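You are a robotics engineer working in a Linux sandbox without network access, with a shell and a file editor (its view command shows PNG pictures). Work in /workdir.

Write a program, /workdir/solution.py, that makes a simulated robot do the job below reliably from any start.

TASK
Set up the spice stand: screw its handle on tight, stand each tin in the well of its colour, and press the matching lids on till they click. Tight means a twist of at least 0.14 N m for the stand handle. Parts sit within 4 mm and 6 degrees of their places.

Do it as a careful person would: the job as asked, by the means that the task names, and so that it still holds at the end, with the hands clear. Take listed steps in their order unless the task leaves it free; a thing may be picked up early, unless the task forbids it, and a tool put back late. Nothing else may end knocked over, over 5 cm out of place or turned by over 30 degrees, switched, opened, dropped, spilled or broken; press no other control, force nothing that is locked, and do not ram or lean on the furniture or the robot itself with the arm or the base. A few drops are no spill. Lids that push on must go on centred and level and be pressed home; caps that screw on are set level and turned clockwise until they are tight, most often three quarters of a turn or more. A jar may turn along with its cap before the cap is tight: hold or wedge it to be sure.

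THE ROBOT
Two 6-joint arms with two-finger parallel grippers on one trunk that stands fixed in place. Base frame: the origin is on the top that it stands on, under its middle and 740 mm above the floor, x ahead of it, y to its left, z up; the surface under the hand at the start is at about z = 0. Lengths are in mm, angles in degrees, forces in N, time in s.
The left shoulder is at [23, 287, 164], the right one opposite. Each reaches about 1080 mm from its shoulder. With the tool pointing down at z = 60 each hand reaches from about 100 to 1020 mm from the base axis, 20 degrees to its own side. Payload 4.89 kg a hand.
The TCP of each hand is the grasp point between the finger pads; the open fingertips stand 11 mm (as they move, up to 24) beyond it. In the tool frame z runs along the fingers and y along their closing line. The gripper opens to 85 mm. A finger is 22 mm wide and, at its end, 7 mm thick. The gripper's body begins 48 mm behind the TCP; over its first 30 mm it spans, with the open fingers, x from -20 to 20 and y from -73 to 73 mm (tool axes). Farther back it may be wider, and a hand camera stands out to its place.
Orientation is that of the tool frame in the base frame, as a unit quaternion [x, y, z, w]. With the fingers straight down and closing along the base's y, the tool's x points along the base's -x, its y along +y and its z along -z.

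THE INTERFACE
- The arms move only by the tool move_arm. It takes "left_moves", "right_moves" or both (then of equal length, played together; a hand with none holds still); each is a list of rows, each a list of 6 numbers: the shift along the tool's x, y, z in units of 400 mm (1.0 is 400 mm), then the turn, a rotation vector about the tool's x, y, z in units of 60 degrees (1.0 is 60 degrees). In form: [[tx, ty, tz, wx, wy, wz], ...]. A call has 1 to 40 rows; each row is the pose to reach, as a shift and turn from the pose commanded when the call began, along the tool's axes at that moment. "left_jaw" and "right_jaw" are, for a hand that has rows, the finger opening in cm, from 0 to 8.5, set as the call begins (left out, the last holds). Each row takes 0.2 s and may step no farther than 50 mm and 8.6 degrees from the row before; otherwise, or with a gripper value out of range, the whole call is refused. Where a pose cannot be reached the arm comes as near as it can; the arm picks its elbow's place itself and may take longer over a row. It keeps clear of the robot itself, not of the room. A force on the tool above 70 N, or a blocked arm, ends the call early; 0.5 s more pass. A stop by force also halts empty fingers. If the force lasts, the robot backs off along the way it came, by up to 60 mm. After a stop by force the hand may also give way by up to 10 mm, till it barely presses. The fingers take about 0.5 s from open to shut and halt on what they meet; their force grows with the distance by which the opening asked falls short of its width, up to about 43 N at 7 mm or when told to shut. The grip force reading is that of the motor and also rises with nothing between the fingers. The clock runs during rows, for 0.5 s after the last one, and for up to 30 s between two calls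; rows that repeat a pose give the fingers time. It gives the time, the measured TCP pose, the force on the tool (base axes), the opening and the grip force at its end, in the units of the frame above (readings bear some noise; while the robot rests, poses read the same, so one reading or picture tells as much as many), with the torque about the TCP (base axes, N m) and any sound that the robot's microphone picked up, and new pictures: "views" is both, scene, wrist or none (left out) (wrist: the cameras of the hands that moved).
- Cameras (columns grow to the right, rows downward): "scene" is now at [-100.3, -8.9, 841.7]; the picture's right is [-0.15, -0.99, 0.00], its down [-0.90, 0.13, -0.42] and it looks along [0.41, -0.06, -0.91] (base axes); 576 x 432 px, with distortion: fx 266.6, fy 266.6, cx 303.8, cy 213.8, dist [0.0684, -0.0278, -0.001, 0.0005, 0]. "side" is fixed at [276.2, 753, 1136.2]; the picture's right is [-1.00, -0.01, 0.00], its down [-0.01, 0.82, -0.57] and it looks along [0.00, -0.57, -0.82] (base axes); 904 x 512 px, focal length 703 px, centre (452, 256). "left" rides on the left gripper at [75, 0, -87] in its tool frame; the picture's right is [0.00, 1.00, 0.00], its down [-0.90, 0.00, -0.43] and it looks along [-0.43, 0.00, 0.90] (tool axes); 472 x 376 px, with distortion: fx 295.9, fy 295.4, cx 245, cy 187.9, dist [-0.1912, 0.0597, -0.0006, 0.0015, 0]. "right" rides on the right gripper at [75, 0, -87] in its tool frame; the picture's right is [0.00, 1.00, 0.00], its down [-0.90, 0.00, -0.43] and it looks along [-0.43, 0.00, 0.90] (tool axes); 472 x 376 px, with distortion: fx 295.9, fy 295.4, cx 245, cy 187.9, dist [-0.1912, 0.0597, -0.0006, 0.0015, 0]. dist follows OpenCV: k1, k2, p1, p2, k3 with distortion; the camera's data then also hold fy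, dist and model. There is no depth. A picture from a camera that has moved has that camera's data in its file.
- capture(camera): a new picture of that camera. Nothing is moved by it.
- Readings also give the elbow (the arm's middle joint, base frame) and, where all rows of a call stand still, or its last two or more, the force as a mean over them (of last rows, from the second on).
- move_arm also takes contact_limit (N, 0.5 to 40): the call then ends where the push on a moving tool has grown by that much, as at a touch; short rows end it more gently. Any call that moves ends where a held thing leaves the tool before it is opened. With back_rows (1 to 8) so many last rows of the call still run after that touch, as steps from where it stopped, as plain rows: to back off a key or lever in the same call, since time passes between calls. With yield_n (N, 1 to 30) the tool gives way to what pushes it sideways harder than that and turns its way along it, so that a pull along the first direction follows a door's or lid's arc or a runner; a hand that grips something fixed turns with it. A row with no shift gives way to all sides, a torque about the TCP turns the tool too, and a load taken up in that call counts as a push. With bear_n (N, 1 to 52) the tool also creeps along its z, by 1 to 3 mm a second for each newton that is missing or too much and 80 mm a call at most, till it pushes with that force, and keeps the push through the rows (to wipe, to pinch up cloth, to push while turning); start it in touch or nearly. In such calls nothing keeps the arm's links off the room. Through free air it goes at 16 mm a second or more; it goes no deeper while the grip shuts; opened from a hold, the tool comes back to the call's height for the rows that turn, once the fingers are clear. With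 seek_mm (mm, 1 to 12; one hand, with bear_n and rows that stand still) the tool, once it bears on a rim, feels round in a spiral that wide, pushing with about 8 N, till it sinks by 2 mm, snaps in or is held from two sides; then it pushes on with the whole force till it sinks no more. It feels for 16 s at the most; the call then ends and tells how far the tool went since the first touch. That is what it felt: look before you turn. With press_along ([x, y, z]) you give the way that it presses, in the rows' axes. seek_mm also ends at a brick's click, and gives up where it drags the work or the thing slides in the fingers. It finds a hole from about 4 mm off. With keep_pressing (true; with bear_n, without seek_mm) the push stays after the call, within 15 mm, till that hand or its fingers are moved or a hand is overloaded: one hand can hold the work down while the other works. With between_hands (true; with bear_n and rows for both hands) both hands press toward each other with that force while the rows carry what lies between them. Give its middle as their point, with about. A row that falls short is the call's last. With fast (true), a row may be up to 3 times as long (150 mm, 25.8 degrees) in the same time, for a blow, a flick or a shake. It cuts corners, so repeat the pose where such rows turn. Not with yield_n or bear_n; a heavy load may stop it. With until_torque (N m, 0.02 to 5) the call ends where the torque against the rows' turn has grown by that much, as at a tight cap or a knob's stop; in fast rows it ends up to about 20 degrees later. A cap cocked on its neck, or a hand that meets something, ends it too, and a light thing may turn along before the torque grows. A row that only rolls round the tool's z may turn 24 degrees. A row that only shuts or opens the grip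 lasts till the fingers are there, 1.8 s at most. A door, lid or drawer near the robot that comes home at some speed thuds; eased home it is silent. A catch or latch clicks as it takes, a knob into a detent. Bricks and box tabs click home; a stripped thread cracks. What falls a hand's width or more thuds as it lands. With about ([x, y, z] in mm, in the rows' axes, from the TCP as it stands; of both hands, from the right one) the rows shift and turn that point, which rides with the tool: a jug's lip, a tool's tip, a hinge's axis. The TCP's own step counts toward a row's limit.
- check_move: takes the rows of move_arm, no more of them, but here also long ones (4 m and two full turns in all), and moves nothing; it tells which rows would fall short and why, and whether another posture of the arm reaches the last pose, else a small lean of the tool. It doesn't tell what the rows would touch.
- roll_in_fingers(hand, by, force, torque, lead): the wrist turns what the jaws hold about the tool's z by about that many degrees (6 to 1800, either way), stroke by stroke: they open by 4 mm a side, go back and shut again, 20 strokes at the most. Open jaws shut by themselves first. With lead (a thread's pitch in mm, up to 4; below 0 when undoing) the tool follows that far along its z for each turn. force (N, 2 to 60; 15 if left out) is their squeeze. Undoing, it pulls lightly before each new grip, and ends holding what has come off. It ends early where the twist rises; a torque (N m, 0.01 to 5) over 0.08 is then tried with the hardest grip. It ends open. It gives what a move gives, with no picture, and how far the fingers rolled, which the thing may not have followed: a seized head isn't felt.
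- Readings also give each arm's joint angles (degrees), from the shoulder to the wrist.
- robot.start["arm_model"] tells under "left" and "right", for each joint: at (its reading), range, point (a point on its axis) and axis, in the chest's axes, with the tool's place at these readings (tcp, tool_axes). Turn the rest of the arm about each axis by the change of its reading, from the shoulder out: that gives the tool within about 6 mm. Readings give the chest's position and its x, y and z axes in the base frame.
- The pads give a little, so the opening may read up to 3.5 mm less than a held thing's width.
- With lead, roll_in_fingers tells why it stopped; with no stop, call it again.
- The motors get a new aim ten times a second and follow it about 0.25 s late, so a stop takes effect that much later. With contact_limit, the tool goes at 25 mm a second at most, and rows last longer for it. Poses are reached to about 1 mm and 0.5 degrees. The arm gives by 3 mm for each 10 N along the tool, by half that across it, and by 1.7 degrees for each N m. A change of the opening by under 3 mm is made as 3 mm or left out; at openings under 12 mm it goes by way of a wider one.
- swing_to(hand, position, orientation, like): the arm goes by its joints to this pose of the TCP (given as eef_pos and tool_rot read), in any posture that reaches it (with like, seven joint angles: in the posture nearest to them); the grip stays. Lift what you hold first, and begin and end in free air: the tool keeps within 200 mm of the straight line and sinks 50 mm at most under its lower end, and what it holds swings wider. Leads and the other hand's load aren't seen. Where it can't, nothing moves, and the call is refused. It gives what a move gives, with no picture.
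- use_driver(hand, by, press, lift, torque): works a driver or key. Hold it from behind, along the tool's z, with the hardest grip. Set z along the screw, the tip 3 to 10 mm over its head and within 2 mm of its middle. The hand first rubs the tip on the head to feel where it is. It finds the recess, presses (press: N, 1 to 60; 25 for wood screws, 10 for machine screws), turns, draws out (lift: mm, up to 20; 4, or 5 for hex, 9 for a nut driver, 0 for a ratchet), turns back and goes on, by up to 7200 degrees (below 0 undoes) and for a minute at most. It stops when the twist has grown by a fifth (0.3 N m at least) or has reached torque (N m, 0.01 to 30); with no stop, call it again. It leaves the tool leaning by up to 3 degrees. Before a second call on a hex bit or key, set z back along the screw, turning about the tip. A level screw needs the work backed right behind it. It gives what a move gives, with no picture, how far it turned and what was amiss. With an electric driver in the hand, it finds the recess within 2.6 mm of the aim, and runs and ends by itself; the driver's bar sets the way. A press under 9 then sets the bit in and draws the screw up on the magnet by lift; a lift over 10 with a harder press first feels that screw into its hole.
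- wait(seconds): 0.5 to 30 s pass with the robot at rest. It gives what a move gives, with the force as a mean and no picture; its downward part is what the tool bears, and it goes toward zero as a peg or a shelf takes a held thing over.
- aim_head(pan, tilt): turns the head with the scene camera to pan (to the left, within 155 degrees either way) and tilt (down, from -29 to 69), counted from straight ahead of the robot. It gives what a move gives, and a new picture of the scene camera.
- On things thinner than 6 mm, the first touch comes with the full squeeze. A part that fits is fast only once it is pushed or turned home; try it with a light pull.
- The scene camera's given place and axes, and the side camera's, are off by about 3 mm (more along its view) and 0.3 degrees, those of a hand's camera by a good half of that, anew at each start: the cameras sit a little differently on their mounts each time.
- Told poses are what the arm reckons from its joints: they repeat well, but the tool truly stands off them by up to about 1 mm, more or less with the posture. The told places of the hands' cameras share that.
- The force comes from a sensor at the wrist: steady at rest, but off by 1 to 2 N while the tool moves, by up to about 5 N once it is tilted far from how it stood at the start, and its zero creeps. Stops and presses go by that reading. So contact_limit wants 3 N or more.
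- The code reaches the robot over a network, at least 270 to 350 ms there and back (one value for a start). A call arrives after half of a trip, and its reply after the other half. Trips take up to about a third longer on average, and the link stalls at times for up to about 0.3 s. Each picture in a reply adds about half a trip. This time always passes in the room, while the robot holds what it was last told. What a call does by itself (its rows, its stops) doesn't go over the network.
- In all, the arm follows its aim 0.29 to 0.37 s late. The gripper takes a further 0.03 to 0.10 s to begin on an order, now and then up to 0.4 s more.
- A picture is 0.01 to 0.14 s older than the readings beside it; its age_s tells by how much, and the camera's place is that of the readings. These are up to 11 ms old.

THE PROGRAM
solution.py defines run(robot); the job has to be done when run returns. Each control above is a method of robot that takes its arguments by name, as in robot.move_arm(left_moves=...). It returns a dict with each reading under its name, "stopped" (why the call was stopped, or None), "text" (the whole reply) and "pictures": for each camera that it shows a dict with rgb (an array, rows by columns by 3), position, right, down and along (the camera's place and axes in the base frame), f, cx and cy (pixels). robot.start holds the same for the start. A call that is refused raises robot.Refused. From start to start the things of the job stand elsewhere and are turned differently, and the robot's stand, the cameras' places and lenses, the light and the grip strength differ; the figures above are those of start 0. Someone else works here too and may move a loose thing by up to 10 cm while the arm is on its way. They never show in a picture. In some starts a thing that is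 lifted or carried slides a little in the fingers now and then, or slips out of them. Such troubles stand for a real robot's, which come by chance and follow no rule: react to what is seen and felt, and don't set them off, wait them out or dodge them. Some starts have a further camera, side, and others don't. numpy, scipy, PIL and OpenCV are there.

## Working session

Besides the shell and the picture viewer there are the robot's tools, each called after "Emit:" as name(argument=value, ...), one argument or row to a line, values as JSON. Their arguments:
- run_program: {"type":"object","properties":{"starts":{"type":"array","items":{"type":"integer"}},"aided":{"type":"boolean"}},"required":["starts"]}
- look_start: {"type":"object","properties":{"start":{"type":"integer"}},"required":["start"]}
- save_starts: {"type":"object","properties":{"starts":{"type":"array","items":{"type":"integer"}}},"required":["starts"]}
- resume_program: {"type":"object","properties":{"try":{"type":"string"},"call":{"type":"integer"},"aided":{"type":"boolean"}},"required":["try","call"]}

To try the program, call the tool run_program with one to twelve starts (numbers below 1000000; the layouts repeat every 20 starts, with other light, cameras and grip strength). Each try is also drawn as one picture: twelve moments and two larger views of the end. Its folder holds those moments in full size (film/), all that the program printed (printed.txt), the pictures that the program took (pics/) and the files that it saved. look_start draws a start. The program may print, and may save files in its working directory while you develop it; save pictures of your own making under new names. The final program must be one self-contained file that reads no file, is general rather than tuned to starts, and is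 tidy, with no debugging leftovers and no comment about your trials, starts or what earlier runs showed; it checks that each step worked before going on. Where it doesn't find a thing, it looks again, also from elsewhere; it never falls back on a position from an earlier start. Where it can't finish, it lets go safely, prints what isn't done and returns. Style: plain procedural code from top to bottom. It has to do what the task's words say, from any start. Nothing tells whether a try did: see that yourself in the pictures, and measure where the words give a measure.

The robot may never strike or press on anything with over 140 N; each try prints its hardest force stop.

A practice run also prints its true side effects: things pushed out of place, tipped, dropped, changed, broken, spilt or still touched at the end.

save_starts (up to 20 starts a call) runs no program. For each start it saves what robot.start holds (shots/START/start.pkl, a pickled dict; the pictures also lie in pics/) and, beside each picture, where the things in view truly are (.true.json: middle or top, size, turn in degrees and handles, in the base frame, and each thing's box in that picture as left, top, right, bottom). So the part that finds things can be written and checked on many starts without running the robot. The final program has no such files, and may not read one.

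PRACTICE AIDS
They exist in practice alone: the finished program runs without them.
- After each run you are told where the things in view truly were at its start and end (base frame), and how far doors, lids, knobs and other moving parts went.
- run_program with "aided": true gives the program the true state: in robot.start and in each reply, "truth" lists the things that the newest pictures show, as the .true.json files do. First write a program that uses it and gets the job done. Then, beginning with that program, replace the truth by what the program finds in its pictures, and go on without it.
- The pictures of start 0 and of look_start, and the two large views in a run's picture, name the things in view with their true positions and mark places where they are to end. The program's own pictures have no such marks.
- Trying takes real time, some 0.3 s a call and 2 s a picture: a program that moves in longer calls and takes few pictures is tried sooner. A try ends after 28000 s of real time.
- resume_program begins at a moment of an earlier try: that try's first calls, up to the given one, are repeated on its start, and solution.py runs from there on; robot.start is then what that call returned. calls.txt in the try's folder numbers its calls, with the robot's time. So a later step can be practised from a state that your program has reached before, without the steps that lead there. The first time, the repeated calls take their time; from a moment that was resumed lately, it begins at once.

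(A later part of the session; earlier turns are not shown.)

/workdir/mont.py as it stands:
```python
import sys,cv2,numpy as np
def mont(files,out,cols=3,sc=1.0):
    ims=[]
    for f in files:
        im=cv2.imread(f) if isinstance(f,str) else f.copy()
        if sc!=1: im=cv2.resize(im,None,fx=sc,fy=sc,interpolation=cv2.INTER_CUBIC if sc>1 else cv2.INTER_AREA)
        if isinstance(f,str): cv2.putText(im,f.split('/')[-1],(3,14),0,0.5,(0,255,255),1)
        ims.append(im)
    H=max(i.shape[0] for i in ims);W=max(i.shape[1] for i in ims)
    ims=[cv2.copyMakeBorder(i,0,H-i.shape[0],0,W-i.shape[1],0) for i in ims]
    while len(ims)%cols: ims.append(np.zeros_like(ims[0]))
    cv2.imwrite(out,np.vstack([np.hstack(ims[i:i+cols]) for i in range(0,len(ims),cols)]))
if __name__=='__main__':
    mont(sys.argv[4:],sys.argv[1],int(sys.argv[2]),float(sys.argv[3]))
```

Emit:
run_program(
  starts=[30,31,32,33,34,35,36,37,38,39],
  aided=true,
)

```text
start 30: the program ran to its end; ended at 59 s after 43 calls; force stops 0; side effects: none; picture: runs/010_start30/film.png
truly, at the start (base frame, mm): spice stand middle [399.0, -51.0, 30.0], turned -84.0 degrees; yellow spice tin middle [360.0, 277.0, 36.0], turned -140.0 degrees; red spice tin middle [244.0, 140.0, 36.0], turned 129.0 degrees; green spice tin middle [501.0, 259.0, 36.0], turned 99.0 degrees; white spice tin middle [216.0, 235.0, 36.0], turned 61.0 degrees; black spice tin middle [453.0, 133.0, 36.0], turned -72.0 degrees; purple spice tin middle [363.0, 133.0, 36.0], turned -90.0 degrees; yellow tin lid middle [273.0, -294.0, 17.0], turned 90.0 degrees; red tin lid middle [499.0, -348.0, 17.0], turned -95.0 degrees; green tin lid middle [382.0, -246.0, 17.0], turned 178.0 degrees; white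 tin lid middle [453.0, -212.0, 17.0], turned 90.0 degrees; black tin lid middle [203.0, -245.0, 14.0], turned -170.0 degrees; purple tin lid middle [308.0, -363.0, 17.0], turned 83.0 degrees; stand handle middle [366.0, -415.0, 15.0], turned -3.0 degrees; spice stand leaflet middle [638.0, -57.0, 133.0], turned -91.0 degrees; green napkin middle [338.0, -614.0, 23.0], its own corners [[353.0, -617.0, 1.0], [371.0, -510.0, 1.0], [306.0, -545.0, 14.0], [321.0, -733.0, 1.0]], 23% lying open
truly, at the end (base frame, mm): spice stand middle [399.0, -51.0, 30.0], turned -84.0 degrees; yellow spice tin middle [360.0, 277.0, 36.0], turned -140.0 degrees; red spice tin middle [244.0, 140.0, 36.0], turned 129.0 degrees; green spice tin middle [501.0, 259.0, 36.0], turned 99.0 degrees; white spice tin middle [216.0, 235.0, 36.0], turned 61.0 degrees; black spice tin middle [453.0, 133.0, 36.0], turned -72.0 degrees; purple spice tin middle [363.0, 133.0, 36.0], turned -90.0 degrees; yellow tin lid middle [273.0, -294.0, 17.0], turned 90.0 degrees; red tin lid middle [499.0, -348.0, 17.0], turned -95.0 degrees; green tin lid middle [382.0, -246.0, 17.0], turned 178.0 degrees; white tin lid middle [453.0, -212.0, 17.0], turned 90.0 degrees; black tin lid middle [203.0, -245.0, 14.0], turned -170.0 degrees; purple tin lid middle [308.0, -363.0, 17.0], turned 83.0 degrees; stand handle middle [366.0, -415.0, 15.0], turned -3.0 degrees; green napkin middle [338.0, -614.0, 23.0], its own corners [[353.0, -617.0, 1.0], [371.0, -510.0, 1.0], [306.0, -545.0, 14.0], [321.0, -733.0, 1.0]], 23% lying open; spice stand leaflet middle [638.0, -57.0, 133.0], turned -91.0 degrees
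True
True
True
True
True
True
True
True
True
True
True
True

start 31: the program ran to its end; ended at 58 s after 42 calls; force stops 0; side effects: none; picture: runs/010_start31/film.png
truly, at the start (base frame, mm): spice stand middle [309.0, 16.0, 30.0], turned -171.0 degrees; yellow spice tin middle [398.0, 369.0, 32.0], turned 167.0 degrees; red spice tin middle [287.0, 300.0, 36.0], turned 37.0 degrees; green spice tin middle [484.0, 283.0, 31.0], turned -43.0 degrees; white spice tin middle [176.0, 337.0, 36.0], turned -14.0 degrees; black spice tin middle [411.0, 181.0, 36.0], turned 104.0 degrees; purple spice tin middle [313.0, 183.0, 36.0], turned -90.0 degrees; yellow tin lid middle [283.0, -345.0, 17.0], turned -18.0 degrees; red tin lid middle [329.0, -253.0, 17.0], turned -60.0 degrees; green tin lid middle [313.0, -162.0, 17.0], turned 90.0 degrees; white tin lid middle [430.0, -168.0, 17.0], turned -45.0 degrees; black tin lid middle [191.0, -155.0, 17.0], turned -114.0 degrees; purple tin lid middle [452.0, -309.0, 17.0], turned -90.0 degrees; stand handle middle [232.0, -244.0, 25.0], turned 104.0 degrees; spice stand leaflet middle [583.0, 9.0, 133.0], turned -89.0 degrees; white prep board middle [313.0, 3.0, 5.0], turned -90.0 degrees
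truly, at the end (base frame, mm): spice stand middle [309.0, 16.0, 30.0], turned -171.0 degrees; yellow spice tin middle [398.0, 369.0, 32.0], turned 167.0 degrees; red spice tin middle [287.0, 300.0, 36.0], turned 37.0 degrees; green spice tin middle [484.0, 283.0, 31.0], turned -43.0 degrees; white spice tin middle [176.0, 337.0, 36.0], turned -14.0 degrees; black spice tin middle [411.0, 181.0, 36.0], turned 104.0 degrees; purple spice tin middle [313.0, 183.0, 36.0], turned -90.0 degrees; yellow tin lid middle [283.0, -345.0, 17.0], turned -18.0 degrees; red tin lid middle [329.0, -253.0, 17.0], turned -60.0 degrees; green tin lid middle [313.0, -162.0, 17.0], turned 90.0 degrees; white tin lid middle [430.0, -168.0, 17.0], turned -45.0 degrees; black tin lid middle [191.0, -155.0, 17.0], turned -114.0 degrees; purple tin lid middle [452.0, -309.0, 17.0], turned -90.0 degrees; stand handle middle [232.0, -244.0, 25.0], turned 104.0 degrees; green napkin middle [288.0, -564.0, 23.0], its own corners [[303.0, -567.0, 1.0], [321.0, -460.0, 1.0], [256.0, -495.0, 14.0], [271.0, -683.0, 1.0]], 23% lying open
True
True
True
True
True
True
True
True
True
True
True
True

start 32: the program ran to its end; ended at 53 s after 42 calls; force stops 0; side effects: none; picture: runs/010_start32/film.png
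truly, at the start (base frame, mm): spice stand middle [363.0, 53.0, 30.0], turned -90.0 degrees; yellow spice tin middle [431.0, 402.0, 36.0], turned 137.0 degrees; red spice tin middle [332.0, 418.0, 32.0], turned 133.0 degrees; green spice tin middle [541.0, 314.0, 26.0], turned 104.0 degrees; white spice tin middle [195.0, 365.0, 32.0], turned 69.0 degrees; black spice tin middle [462.0, 213.0, 36.0], turned 137.0 degrees; purple spice tin middle [363.0, 233.0, 36.0], turned -90.0 degrees; yellow tin lid middle [476.0, -189.0, 17.0], turned -155.0 degrees; red tin lid middle [455.0, -302.0, 16.0], turned -49.0 degrees; green tin lid middle [363.0, -112.0, 17.0], turned 90.0 degrees; white tin lid middle [453.0, -112.0, 17.0], turned 90.0 degrees; black tin lid middle [378.0, -204.0, 17.0], turned -6.0 degrees; purple tin lid middle [336.0, -306.0, 15.0], turned -30.0 degrees; stand handle middle [208.0, -80.0, 22.0], turned -132.0 degrees; spice stand leaflet middle [633.0, 53.0, 133.0], turned -90.0 degrees; white prep board middle [363.0, 53.0, 5.0], turned -90.0 degrees
truly, at the end (base frame, mm): spice stand middle [363.0, 53.0, 30.0], turned -90.0 degrees; yellow spice tin middle [431.0, 402.0, 36.0], turned 137.0 degrees; red spice tin middle [332.0, 418.0, 32.0], turned 133.0 degrees; green spice tin middle [541.0, 314.0, 26.0], turned 104.0 degrees; white spice tin middle [195.0, 365.0, 32.0], turned 69.0 degrees; black spice tin middle [462.0, 213.0, 36.0], turned 137.0 degrees; purple spice tin middle [363.0, 233.0, 36.0], turned -90.0 degrees; yellow tin lid middle [476.0, -189.0, 17.0], turned -155.0 degrees; red tin lid middle [455.0, -302.0, 16.0], turned -49.0 degrees; green tin lid middle [363.0, -112.0, 17.0], turned 90.0 degrees; white tin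 lid middle [453.0, -112.0, 17.0], turned 90.0 degrees; black tin lid middle [378.0, -204.0, 17.0], turned -6.0 degrees; purple tin lid middle [336.0, -306.0, 15.0], turned -30.0 degrees; stand handle middle [208.0, -80.0, 22.0], turned -132.0 degrees; green napkin middle [338.0, -514.0, 23.0], its own corners [[353.0, -517.0, 1.0], [371.0, -410.0, 1.0], [306.0, -445.0, 14.0], [321.0, -633.0, 1.0]], 23% lying open
True
True
True
True
True
True
True
True
True
True
True
True

start 33: the program ran to its end; ended at 59 s after 42 calls; force stops 0; side effects: none; picture: runs/010_start33/film.png
truly, at the start (base frame, mm): spice stand middle [313.0, -47.0, 30.0], turned -90.0 degrees; yellow spice tin middle [313.0, 223.0, 36.0], turned -81.0 degrees; red spice tin middle [145.0, 142.0, 32.0], turned -125.0 degrees; green spice tin middle [382.0, 201.0, 36.0], turned -108.0 degrees; white spice tin middle [282.0, 350.0, 23.0], turned 174.0 degrees; black spice tin middle [415.0, 111.0, 36.0], turned -46.0 degrees; purple spice tin middle [313.0, 133.0, 36.0], turned -90.0 degrees; yellow tin lid middle [222.0, -319.0, 17.0], turned -6.0 degrees; red tin lid middle [261.0, -402.0, 16.0], turned -110.0 degrees; green tin lid middle [305.0, -257.0, 17.0], turned 0.0 degrees; white tin lid middle [403.0, -212.0, 17.0], turned 90.0 degrees; black tin lid middle [403.0, -294.0, 17.0], turned 99.0 degrees; purple tin lid middle [179.0, -223.0, 17.0], turned 77.0 degrees; stand handle middle [427.0, -411.0, 20.0], turned -123.0 degrees; spice stand leaflet middle [583.0, -47.0, 133.0], turned -90.0 degrees; white prep board middle [313.0, -47.0, 5.0], turned -90.0 degrees
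truly, at the end (base frame, mm): spice stand middle [313.0, -47.0, 30.0], turned -90.0 degrees; yellow spice tin middle [313.0, 223.0, 36.0], turned -81.0 degrees; red spice tin middle [145.0, 142.0, 32.0], turned -125.0 degrees; green spice tin middle [382.0, 201.0, 36.0], turned -108.0 degrees; white spice tin middle [282.0, 350.0, 23.0], turned 174.0 degrees; black spice tin middle [415.0, 111.0, 36.0], turned -46.0 degrees; purple spice tin middle [313.0, 133.0, 36.0], turned -90.0 degrees; yellow tin lid middle [222.0, -319.0, 17.0], turned -6.0 degrees; red tin lid middle [261.0, -402.0, 16.0], turned -110.0 degrees; green tin lid middle [305.0, -257.0, 17.0], turned 0.0 degrees; white tin lid middle [403.0, -212.0, 17.0], turned 90.0 degrees; black tin lid middle [403.0, -294.0, 17.0], turned 99.0 degrees; purple tin lid middle [179.0, -223.0, 17.0], turned 77.0 degrees; stand handle middle [427.0, -411.0, 20.0], turned -123.0 degrees; green napkin middle [288.0, -614.0, 23.0], its own corners [[303.0, -617.0, 1.0], [321.0, -510.0, 1.0], [256.0, -545.0, 14.0], [271.0, -733.0, 1.0]], 23% lying open; spice stand leaflet middle [583.0, -47.0, 133.0], turned -90.0 degrees
True
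True
True
True
True
True
True
True
True
True
True
True

start 34: the program ran to its end; ended at 56 s after 42 calls; force stops 0; side effects: none; picture: runs/010_start34/film.png
truly, at the start (base frame, mm): spice stand middle [363.0, -47.0, 30.0], turned -90.0 degrees; yellow spice tin middle [416.0, 206.0, 36.0], turned -55.0 degrees; red spice tin middle [335.0, 353.0, 23.0], turned 175.0 degrees; green spice tin middle [562.0, 251.0, 23.0], turned -99.0 degrees; white spice tin middle [176.0, 191.0, 26.0], turned 157.0 degrees; black spice tin middle [438.0, 120.0, 36.0], turned -36.0 degrees; purple spice tin middle [346.0, 128.0, 36.0], turned 58.0 degrees; yellow tin lid middle [273.0, -294.0, 17.0], turned 90.0 degrees; red tin lid middle [474.0, -342.0, 17.0], turned -102.0 degrees; green tin lid middle [373.0, -212.0, 17.0], turned 23.0 degrees; white tin lid middle [480.0, -217.0, 17.0], turned -45.0 degrees; black tin lid middle [256.0, -203.0, 17.0], turned 63.0 degrees; purple tin lid middle [382.0, -366.0, 17.0], turned -5.0 degrees; stand handle middle [302.0, -368.0, 25.0], turned -138.0 degrees; spice stand leaflet middle [633.0, -122.0, 133.0], turned -90.0 degrees; white prep board middle [363.0, -47.0, 5.0], turned -90.0 degrees
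truly, at the end (base frame, mm): spice stand middle [363.0, -47.0, 30.0], turned -90.0 degrees; yellow spice tin middle [416.0, 206.0, 36.0], turned -55.0 degrees; red spice tin middle [335.0, 353.0, 23.0], turned 175.0 degrees; green spice tin middle [562.0, 251.0, 23.0], turned -99.0 degrees; white spice tin middle [176.0, 191.0, 26.0], turned 157.0 degrees; black spice tin middle [438.0, 120.0, 36.0], turned -36.0 degrees; purple spice tin middle [346.0, 128.0, 36.0], turned 58.0 degrees; yellow tin lid middle [273.0, -294.0, 17.0], turned 90.0 degrees; red tin lid middle [474.0, -342.0, 17.0], turned -102.0 degrees; green tin lid middle [373.0, -212.0, 17.0], turned 23.0 degrees; white tin lid middle [480.0, -217.0, 17.0], turned -45.0 degrees; black tin lid middle [256.0, -203.0, 17.0], turned 63.0 degrees; purple tin lid middle [382.0, -366.0, 17.0], turned -5.0 degrees; stand handle middle [302.0, -368.0, 25.0], turned -138.0 degrees; green napkin middle [338.0, -614.0, 23.0], its own corners [[353.0, -617.0, 1.0], [371.0, -510.0, 1.0], [306.0, -545.0, 14.0], [321.0, -733.0, 1.0]], 23% lying open; spice stand leaflet middle [633.0, -122.0, 133.0], turned -90.0 degrees
True
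True
True
True
True
True
True
True
True
True
True
True

start 35: the program ran to its end; ended at 57 s after 42 calls; force stops 0; side effects: none; picture: runs/010_start35/film.png
truly, at the start (base frame, mm): spice stand middle [304.0, 13.0, 30.0], turned -90.0 degrees; yellow spice tin middle [403.0, 389.0, 30.0], turned 146.0 degrees; red spice tin middle [242.0, 165.0, 36.0], turned 7.0 degrees; green spice tin middle [432.0, 311.0, 36.0], turned -169.0 degrees; white spice tin middle [166.0, 238.0, 36.0], turned 140.0 degrees; black spice tin middle [365.0, 199.0, 36.0], turned -5.0 degrees; purple spice tin middle [304.0, 193.0, 36.0], turned -90.0 degrees; yellow tin lid middle [214.0, -234.0, 17.0], turned 90.0 degrees; red tin lid middle [255.0, -298.0, 17.0], turned 92.0 degrees; green tin lid middle [304.0, -152.0, 17.0], turned 90.0 degrees; white tin lid middle [391.0, -198.0, 17.0], turned -138.0 degrees; black tin lid middle [214.0, -152.0, 17.0], turned 90.0 degrees; purple tin lid middle [418.0, -280.0, 17.0], turned 90.0 degrees; stand handle middle [327.0, -446.0, 15.0], turned -99.0 degrees; spice stand leaflet middle [580.0, -30.0, 133.0], turned -92.0 degrees; white prep board middle [304.0, 13.0, 5.0], turned -90.0 degrees
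truly, at the end (base frame, mm): spice stand middle [304.0, 13.0, 30.0], turned -90.0 degrees; yellow spice tin middle [403.0, 389.0, 30.0], turned 146.0 degrees; red spice tin middle [242.0, 165.0, 36.0], turned 7.0 degrees; green spice tin middle [432.0, 311.0, 36.0], turned -169.0 degrees; white spice tin middle [166.0, 238.0, 36.0], turned 140.0 degrees; black spice tin middle [365.0, 199.0, 36.0], turned -5.0 degrees; purple spice tin middle [304.0, 193.0, 36.0], turned -90.0 degrees; yellow tin lid middle [214.0, -234.0, 17.0], turned 90.0 degrees; red tin lid middle [255.0, -298.0, 17.0], turned 92.0 degrees; green tin lid middle [304.0, -152.0, 17.0], turned 90.0 degrees; white tin lid middle [391.0, -198.0, 17.0], turned -138.0 degrees; black tin lid middle [214.0, -152.0, 17.0], turned 90.0 degrees; purple tin lid middle [418.0, -280.0, 17.0], turned 90.0 degrees; stand handle middle [327.0, -446.0, 15.0], turned -99.0 degrees; green napkin middle [288.0, -564.0, 23.0], its own corners [[303.0, -567.0, 1.0], [321.0, -460.0, 1.0], [256.0, -495.0, 14.0], [271.0, -683.0, 1.0]], 23% lying open
True
True
True
True
True
True
True
True
True
True
True
True

start 36: the program ran to its end; ended at 58 s after 42 calls; force stops 0; side effects: none; picture: runs/010_start36/film.png
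truly, at the start (base frame, mm): spice stand middle [311.0, 1.0, 30.0], turned -89.0 degrees; yellow spice tin middle [319.0, 397.0, 23.0], turned 174.0 degrees; red spice tin middle [185.0, 176.0, 36.0], turned -121.0 degrees; green spice tin middle [507.0, 306.0, 23.0], turned -93.0 degrees; white spice tin middle [185.0, 255.0, 36.0], turned -72.0 degrees; black spice tin middle [429.0, 162.0, 36.0], turned -160.0 degrees; purple spice tin middle [308.0, 181.0, 36.0], turned -89.0 degrees; yellow tin lid middle [365.0, -274.0, 17.0], turned 99.0 degrees; red tin lid middle [455.0, -257.0, 17.0], turned 132.0 degrees; green tin lid middle [313.0, -164.0, 17.0], turned 91.0 degrees; white tin lid middle [403.0, -163.0, 17.0], turned 91.0 degrees; black tin lid middle [359.0, -356.0, 15.0], turned -25.0 degrees; purple tin lid middle [450.0, -349.0, 14.0], turned -101.0 degrees; stand handle middle [289.0, -247.0, 25.0], turned -21.0 degrees; spice stand leaflet middle [583.0, 3.0, 133.0], turned -90.0 degrees; white prep board middle [311.0, 1.0, 5.0], turned -89.0 degrees
truly, at the end (base frame, mm): spice stand middle [311.0, 1.0, 30.0], turned -89.0 degrees; yellow spice tin middle [319.0, 397.0, 23.0], turned 174.0 degrees; red spice tin middle [185.0, 176.0, 36.0], turned -121.0 degrees; green spice tin middle [507.0, 306.0, 23.0], turned -93.0 degrees; white spice tin middle [185.0, 255.0, 36.0], turned -72.0 degrees; black spice tin middle [429.0, 162.0, 36.0], turned -160.0 degrees; purple spice tin middle [308.0, 181.0, 36.0], turned -89.0 degrees; yellow tin lid middle [365.0, -274.0, 17.0], turned 99.0 degrees; red tin lid middle [455.0, -257.0, 17.0], turned 132.0 degrees; green tin lid middle [313.0, -164.0, 17.0], turned 91.0 degrees; white tin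 lid middle [403.0, -163.0, 17.0], turned 91.0 degrees; black tin lid middle [359.0, -356.0, 15.0], turned -25.0 degrees; purple tin lid middle [450.0, -349.0, 14.0], turned -101.0 degrees; stand handle middle [289.0, -247.0, 25.0], turned -21.0 degrees; green napkin middle [288.0, -564.0, 23.0], its own corners [[303.0, -567.0, 1.0], [321.0, -460.0, 1.0], [256.0, -495.0, 14.0], [271.0, -683.0, 1.0]], 23% lying open
True
True
True
True
True
True
True
True
True
True
True
True

start 37: the program ran to its end; ended at 54 s after 42 calls; force stops 0; side effects: none; picture: runs/010_start37/film.png
truly, at the start (base frame, mm): spice stand middle [313.0, 3.0, 30.0], turned -90.0 degrees; yellow spice tin middle [328.0, 289.0, 36.0], turned -25.0 degrees; red spice tin middle [114.0, 150.0, 23.0], turned 91.0 degrees; green spice tin middle [322.0, 376.0, 31.0], turned 132.0 degrees; white spice tin middle [143.0, 265.0, 31.0], turned -23.0 degrees; black spice tin middle [403.0, 183.0, 36.0], turned -72.0 degrees; purple spice tin middle [325.0, 199.0, 36.0], turned 34.0 degrees; yellow tin lid middle [232.0, -276.0, 17.0], turned -175.0 degrees; red tin lid middle [403.0, -244.0, 17.0], turned 90.0 degrees; green tin lid middle [313.0, -162.0, 17.0], turned 90.0 degrees; white tin lid middle [424.0, -167.0, 17.0], turned 94.0 degrees; black tin lid middle [242.0, -161.0, 17.0], turned 21.0 degrees; purple tin lid middle [313.0, -244.0, 17.0], turned 90.0 degrees; stand handle middle [415.0, -326.0, 25.0], turned 151.0 degrees; spice stand leaflet middle [584.0, 3.0, 133.0], turned -89.0 degrees; white prep board middle [313.0, 3.0, 5.0], turned -90.0 degrees
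truly, at the end (base frame, mm): spice stand middle [313.0, 3.0, 30.0], turned -90.0 degrees; yellow spice tin middle [328.0, 289.0, 36.0], turned -25.0 degrees; red spice tin middle [114.0, 150.0, 23.0], turned 91.0 degrees; green spice tin middle [322.0, 376.0, 31.0], turned 132.0 degrees; white spice tin middle [143.0, 265.0, 31.0], turned -23.0 degrees; black spice tin middle [403.0, 183.0, 36.0], turned -72.0 degrees; purple spice tin middle [325.0, 199.0, 36.0], turned 34.0 degrees; yellow tin lid middle [232.0, -276.0, 17.0], turned -175.0 degrees; red tin lid middle [403.0, -244.0, 17.0], turned 90.0 degrees; green tin lid middle [313.0, -162.0, 17.0], turned 90.0 degrees; white tin lid middle [424.0, -167.0, 17.0], turned 94.0 degrees; black tin lid middle [242.0, -161.0, 17.0], turned 21.0 degrees; purple tin lid middle [313.0, -244.0, 17.0], turned 90.0 degrees; stand handle middle [415.0, -326.0, 25.0], turned 151.0 degrees; green napkin middle [288.0, -564.0, 23.0], its own corners [[303.0, -567.0, 1.0], [321.0, -460.0, 1.0], [256.0, -495.0, 14.0], [271.0, -683.0, 1.0]], 23% lying open
True
True
True
True
True
True
True
True
True
True
True
True

start 38: the program ran to its end; ended at 58 s after 42 calls; force stops 1, the hardest at 70 N; side effects: none; picture: runs/010_start38/film.png
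truly, at the start (base frame, mm): spice stand middle [313.0, -47.0, 30.0], turned -90.0 degrees; yellow spice tin middle [354.0, 319.0, 32.0], turned 132.0 degrees; red spice tin middle [113.0, 115.0, 23.0], turned 91.0 degrees; green spice tin middle [460.0, 211.0, 36.0], turned -116.0 degrees; white spice tin middle [113.0, 247.0, 23.0], turned 88.0 degrees; black spice tin middle [390.0, 116.0, 36.0], turned 23.0 degrees; purple spice tin middle [313.0, 133.0, 36.0], turned -90.0 degrees; yellow tin lid middle [223.0, -294.0, 17.0], turned 90.0 degrees; red tin lid middle [470.0, -299.0, 15.0], turned -11.0 degrees; green tin lid middle [327.0, -256.0, 17.0], turned -20.0 degrees; white tin lid middle [403.0, -212.0, 17.0], turned 90.0 degrees; black tin lid middle [223.0, -212.0, 17.0], turned 90.0 degrees; purple tin lid middle [294.0, -368.0, 17.0], turned 22.0 degrees; stand handle middle [411.0, -394.0, 22.0], turned -52.0 degrees; spice stand leaflet middle [583.0, -47.0, 133.0], turned -90.0 degrees; white prep board middle [313.0, -47.0, 5.0], turned -90.0 degrees
truly, at the end (base frame, mm): spice stand middle [313.0, -47.0, 30.0], turned -90.0 degrees; yellow spice tin middle [354.0, 319.0, 32.0], turned 132.0 degrees; red spice tin middle [113.0, 115.0, 23.0], turned 91.0 degrees; green spice tin middle [460.0, 211.0, 36.0], turned -116.0 degrees; white spice tin middle [113.0, 247.0, 23.0], turned 88.0 degrees; black spice tin middle [390.0, 116.0, 36.0], turned 23.0 degrees; purple spice tin middle [313.0, 133.0, 36.0], turned -90.0 degrees; yellow tin lid middle [223.0, -294.0, 17.0], turned 90.0 degrees; red tin lid middle [470.0, -299.0, 15.0], turned -11.0 degrees; green tin lid middle [327.0, -256.0, 17.0], turned -20.0 degrees; white tin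 lid middle [403.0, -212.0, 17.0], turned 90.0 degrees; black tin lid middle [223.0, -212.0, 17.0], turned 90.0 degrees; purple tin lid middle [294.0, -368.0, 17.0], turned 22.0 degrees; stand handle middle [411.0, -394.0, 22.0], turned -52.0 degrees; green napkin middle [288.0, -614.0, 23.0], its own corners [[303.0, -617.0, 1.0], [321.0, -510.0, 1.0], [256.0, -545.0, 14.0], [271.0, -733.0, 1.0]], 23% lying open; spice stand leaflet middle [583.0, -47.0, 133.0], turned -90.0 degrees
True
True
True
True
True
True
True
True
True
True
True
True

start 39: the program ran to its end; ended at 58 s after 42 calls; force stops 0; side effects: none; picture: runs/010_start39/film.png
truly, at the start (base frame, mm): spice stand middle [347.0, 62.0, 30.0], turned 13.0 degrees; yellow spice tin middle [391.0, 421.0, 32.0], turned -43.0 degrees; red spice tin middle [273.0, 233.0, 36.0], turned -108.0 degrees; green spice tin middle [509.0, 369.0, 36.0], turned -144.0 degrees; white spice tin middle [280.0, 451.0, 23.0], turned 175.0 degrees; black spice tin middle [436.0, 257.0, 36.0], turned 60.0 degrees; purple spice tin middle [347.0, 267.0, 36.0], turned -145.0 degrees; yellow tin lid middle [338.0, -308.0, 14.0], turned 84.0 degrees; red tin lid middle [381.0, -211.0, 17.0], turned 107.0 degrees; green tin lid middle [351.0, -120.0, 17.0], turned 133.0 degrees; white tin lid middle [453.0, -112.0, 17.0], turned 90.0 degrees; black tin lid middle [205.0, -136.0, 15.0], turned -11.0 degrees; purple tin lid middle [495.0, -298.0, 15.0], turned 121.0 degrees; stand handle middle [278.0, -213.0, 25.0], turned -50.0 degrees; spice stand leaflet middle [629.0, 33.0, 133.0], turned -89.0 degrees; white prep board middle [363.0, 53.0, 5.0], turned -90.0 degrees
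truly, at the end (base frame, mm): spice stand middle [347.0, 62.0, 30.0], turned 13.0 degrees; yellow spice tin middle [391.0, 421.0, 32.0], turned -43.0 degrees; red spice tin middle [273.0, 233.0, 36.0], turned -108.0 degrees; green spice tin middle [509.0, 369.0, 36.0], turned -144.0 degrees; white spice tin middle [280.0, 451.0, 23.0], turned 175.0 degrees; black spice tin middle [436.0, 257.0, 36.0], turned 60.0 degrees; purple spice tin middle [347.0, 267.0, 36.0], turned -145.0 degrees; yellow tin lid middle [338.0, -308.0, 14.0], turned 84.0 degrees; red tin lid middle [381.0, -211.0, 17.0], turned 107.0 degrees; green tin lid middle [351.0, -120.0, 17.0], turned 133.0 degrees; white tin lid middle [453.0, -112.0, 17.0], turned 90.0 degrees; black tin lid middle [205.0, -136.0, 15.0], turned -11.0 degrees; purple tin lid middle [495.0, -298.0, 15.0], turned 121.0 degrees; stand handle middle [278.0, -213.0, 25.0], turned -50.0 degrees; green napkin middle [338.0, -514.0, 23.0], its own corners [[353.0, -517.0, 1.0], [371.0, -410.0, 1.0], [306.0, -445.0, 14.0], [321.0, -633.0, 1.0]], 23% lying open
True
True
True
True
True
True
True
True
True
True
True
True
```

```bash
cd /workdir
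python3 - <<'EOF'
import glob,sys
sys.path.insert(0,'.')
from mont import mont
fs=[]
for d in sorted(glob.glob('runs/009_*')+glob.glob('runs/010_*')):
    p=[f for f in sorted(glob.glob(d+'/pics/*.png')) if '000_' not in f]
    fs.append(p[1] if len(fs)%2 else p[6])
mont(fs,'v/a.png',5,0.8)
EOF
```

```text
(no output)
```

View /workdir/v/a.png

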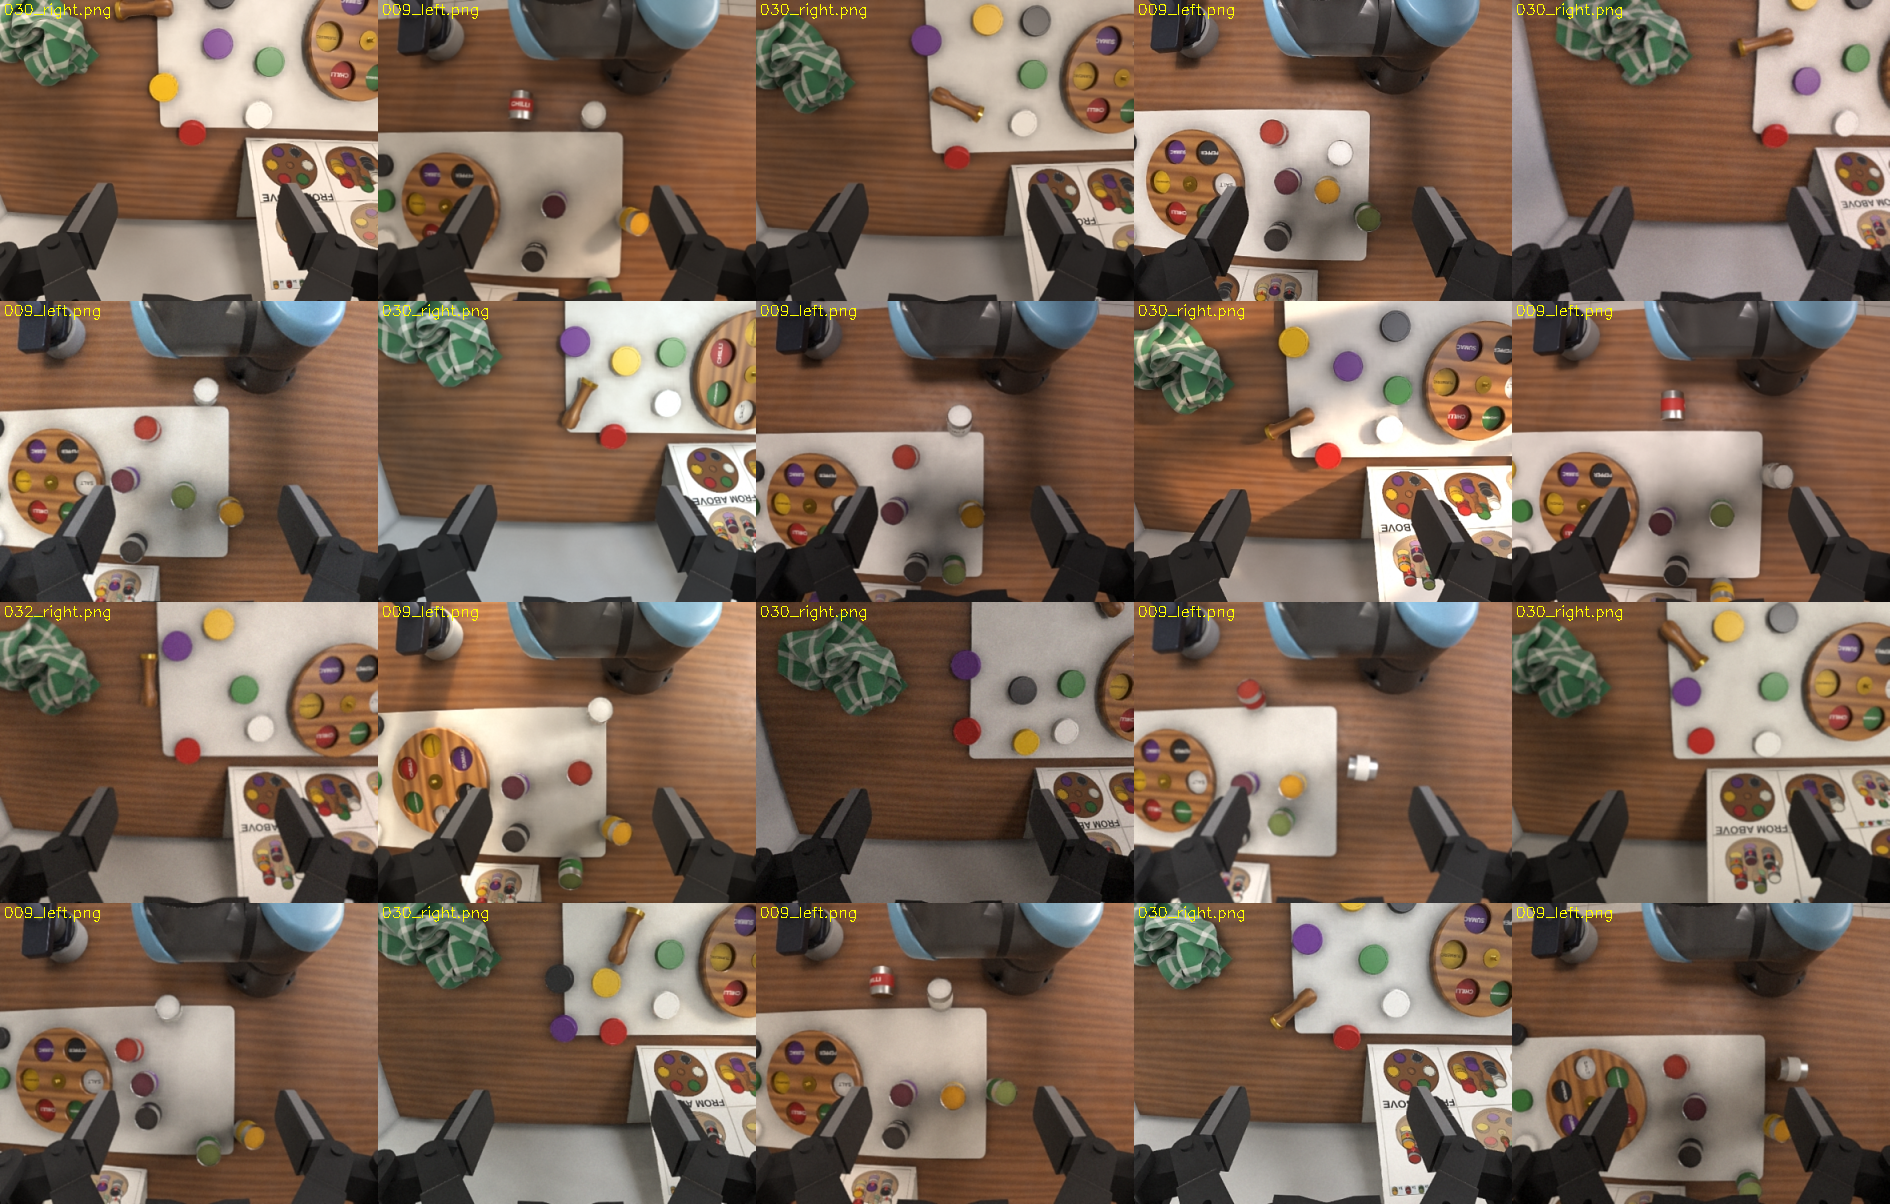

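```bash
cd /workdir && ls runs | tail -30 && cat runs/010_start38/calls.txt | cut -c1-220
```

```text
002_start3
003_start0
004_start0
005_start0
006_start0
007_start0
008_start0
009_start0
009_start1
009_start2
009_start3
009_start4
009_start5
009_start6
009_start7
009_start8
009_start9
010_start30
010_start31
010_start32
010_start33
010_start34
010_start35
010_start36
010_start37
010_start38
010_start39
1 3.2 s move_arm
2 4.8 s move_arm
3 5.2 s check_move
4 7.0 s move_arm
5 7.4 s capture
6 8.0 s check_move
7 9.9 s move_arm
8 10.3 s capture
9 10.9 s check_move
10 13.1 s move_arm
11 13.5 s capture
12 14.0 s check_move
13 17.6 s move_arm
14 18.0 s capture
15 18.6 s check_move
16 22.2 s move_arm
17 22.6 s capture
18 23.1 s check_move
19 26.5 s move_arm
20 27.0 s capture
21 27.5 s check_move
22 31.8 s move_arm
23 32.2 s check_move
24 33.6 s move_arm
25 34.0 s capture
26 34.5 s check_move
27 36.3 s move_arm
28 36.9 s capture
29 37.4 s check_move
30 39.7 s move_arm
31 40.1 s capture
32 40.7 s check_move
33 44.3 s move_arm
34 44.7 s capture
35 45.2 s check_move
36 48.7 s move_arm
37 49.1 s capture
38 49.7 s check_move
39 53.4 s move_arm
40 53.8 s capture
41 54.3 s check_move
42 58.1 s move_arm
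```

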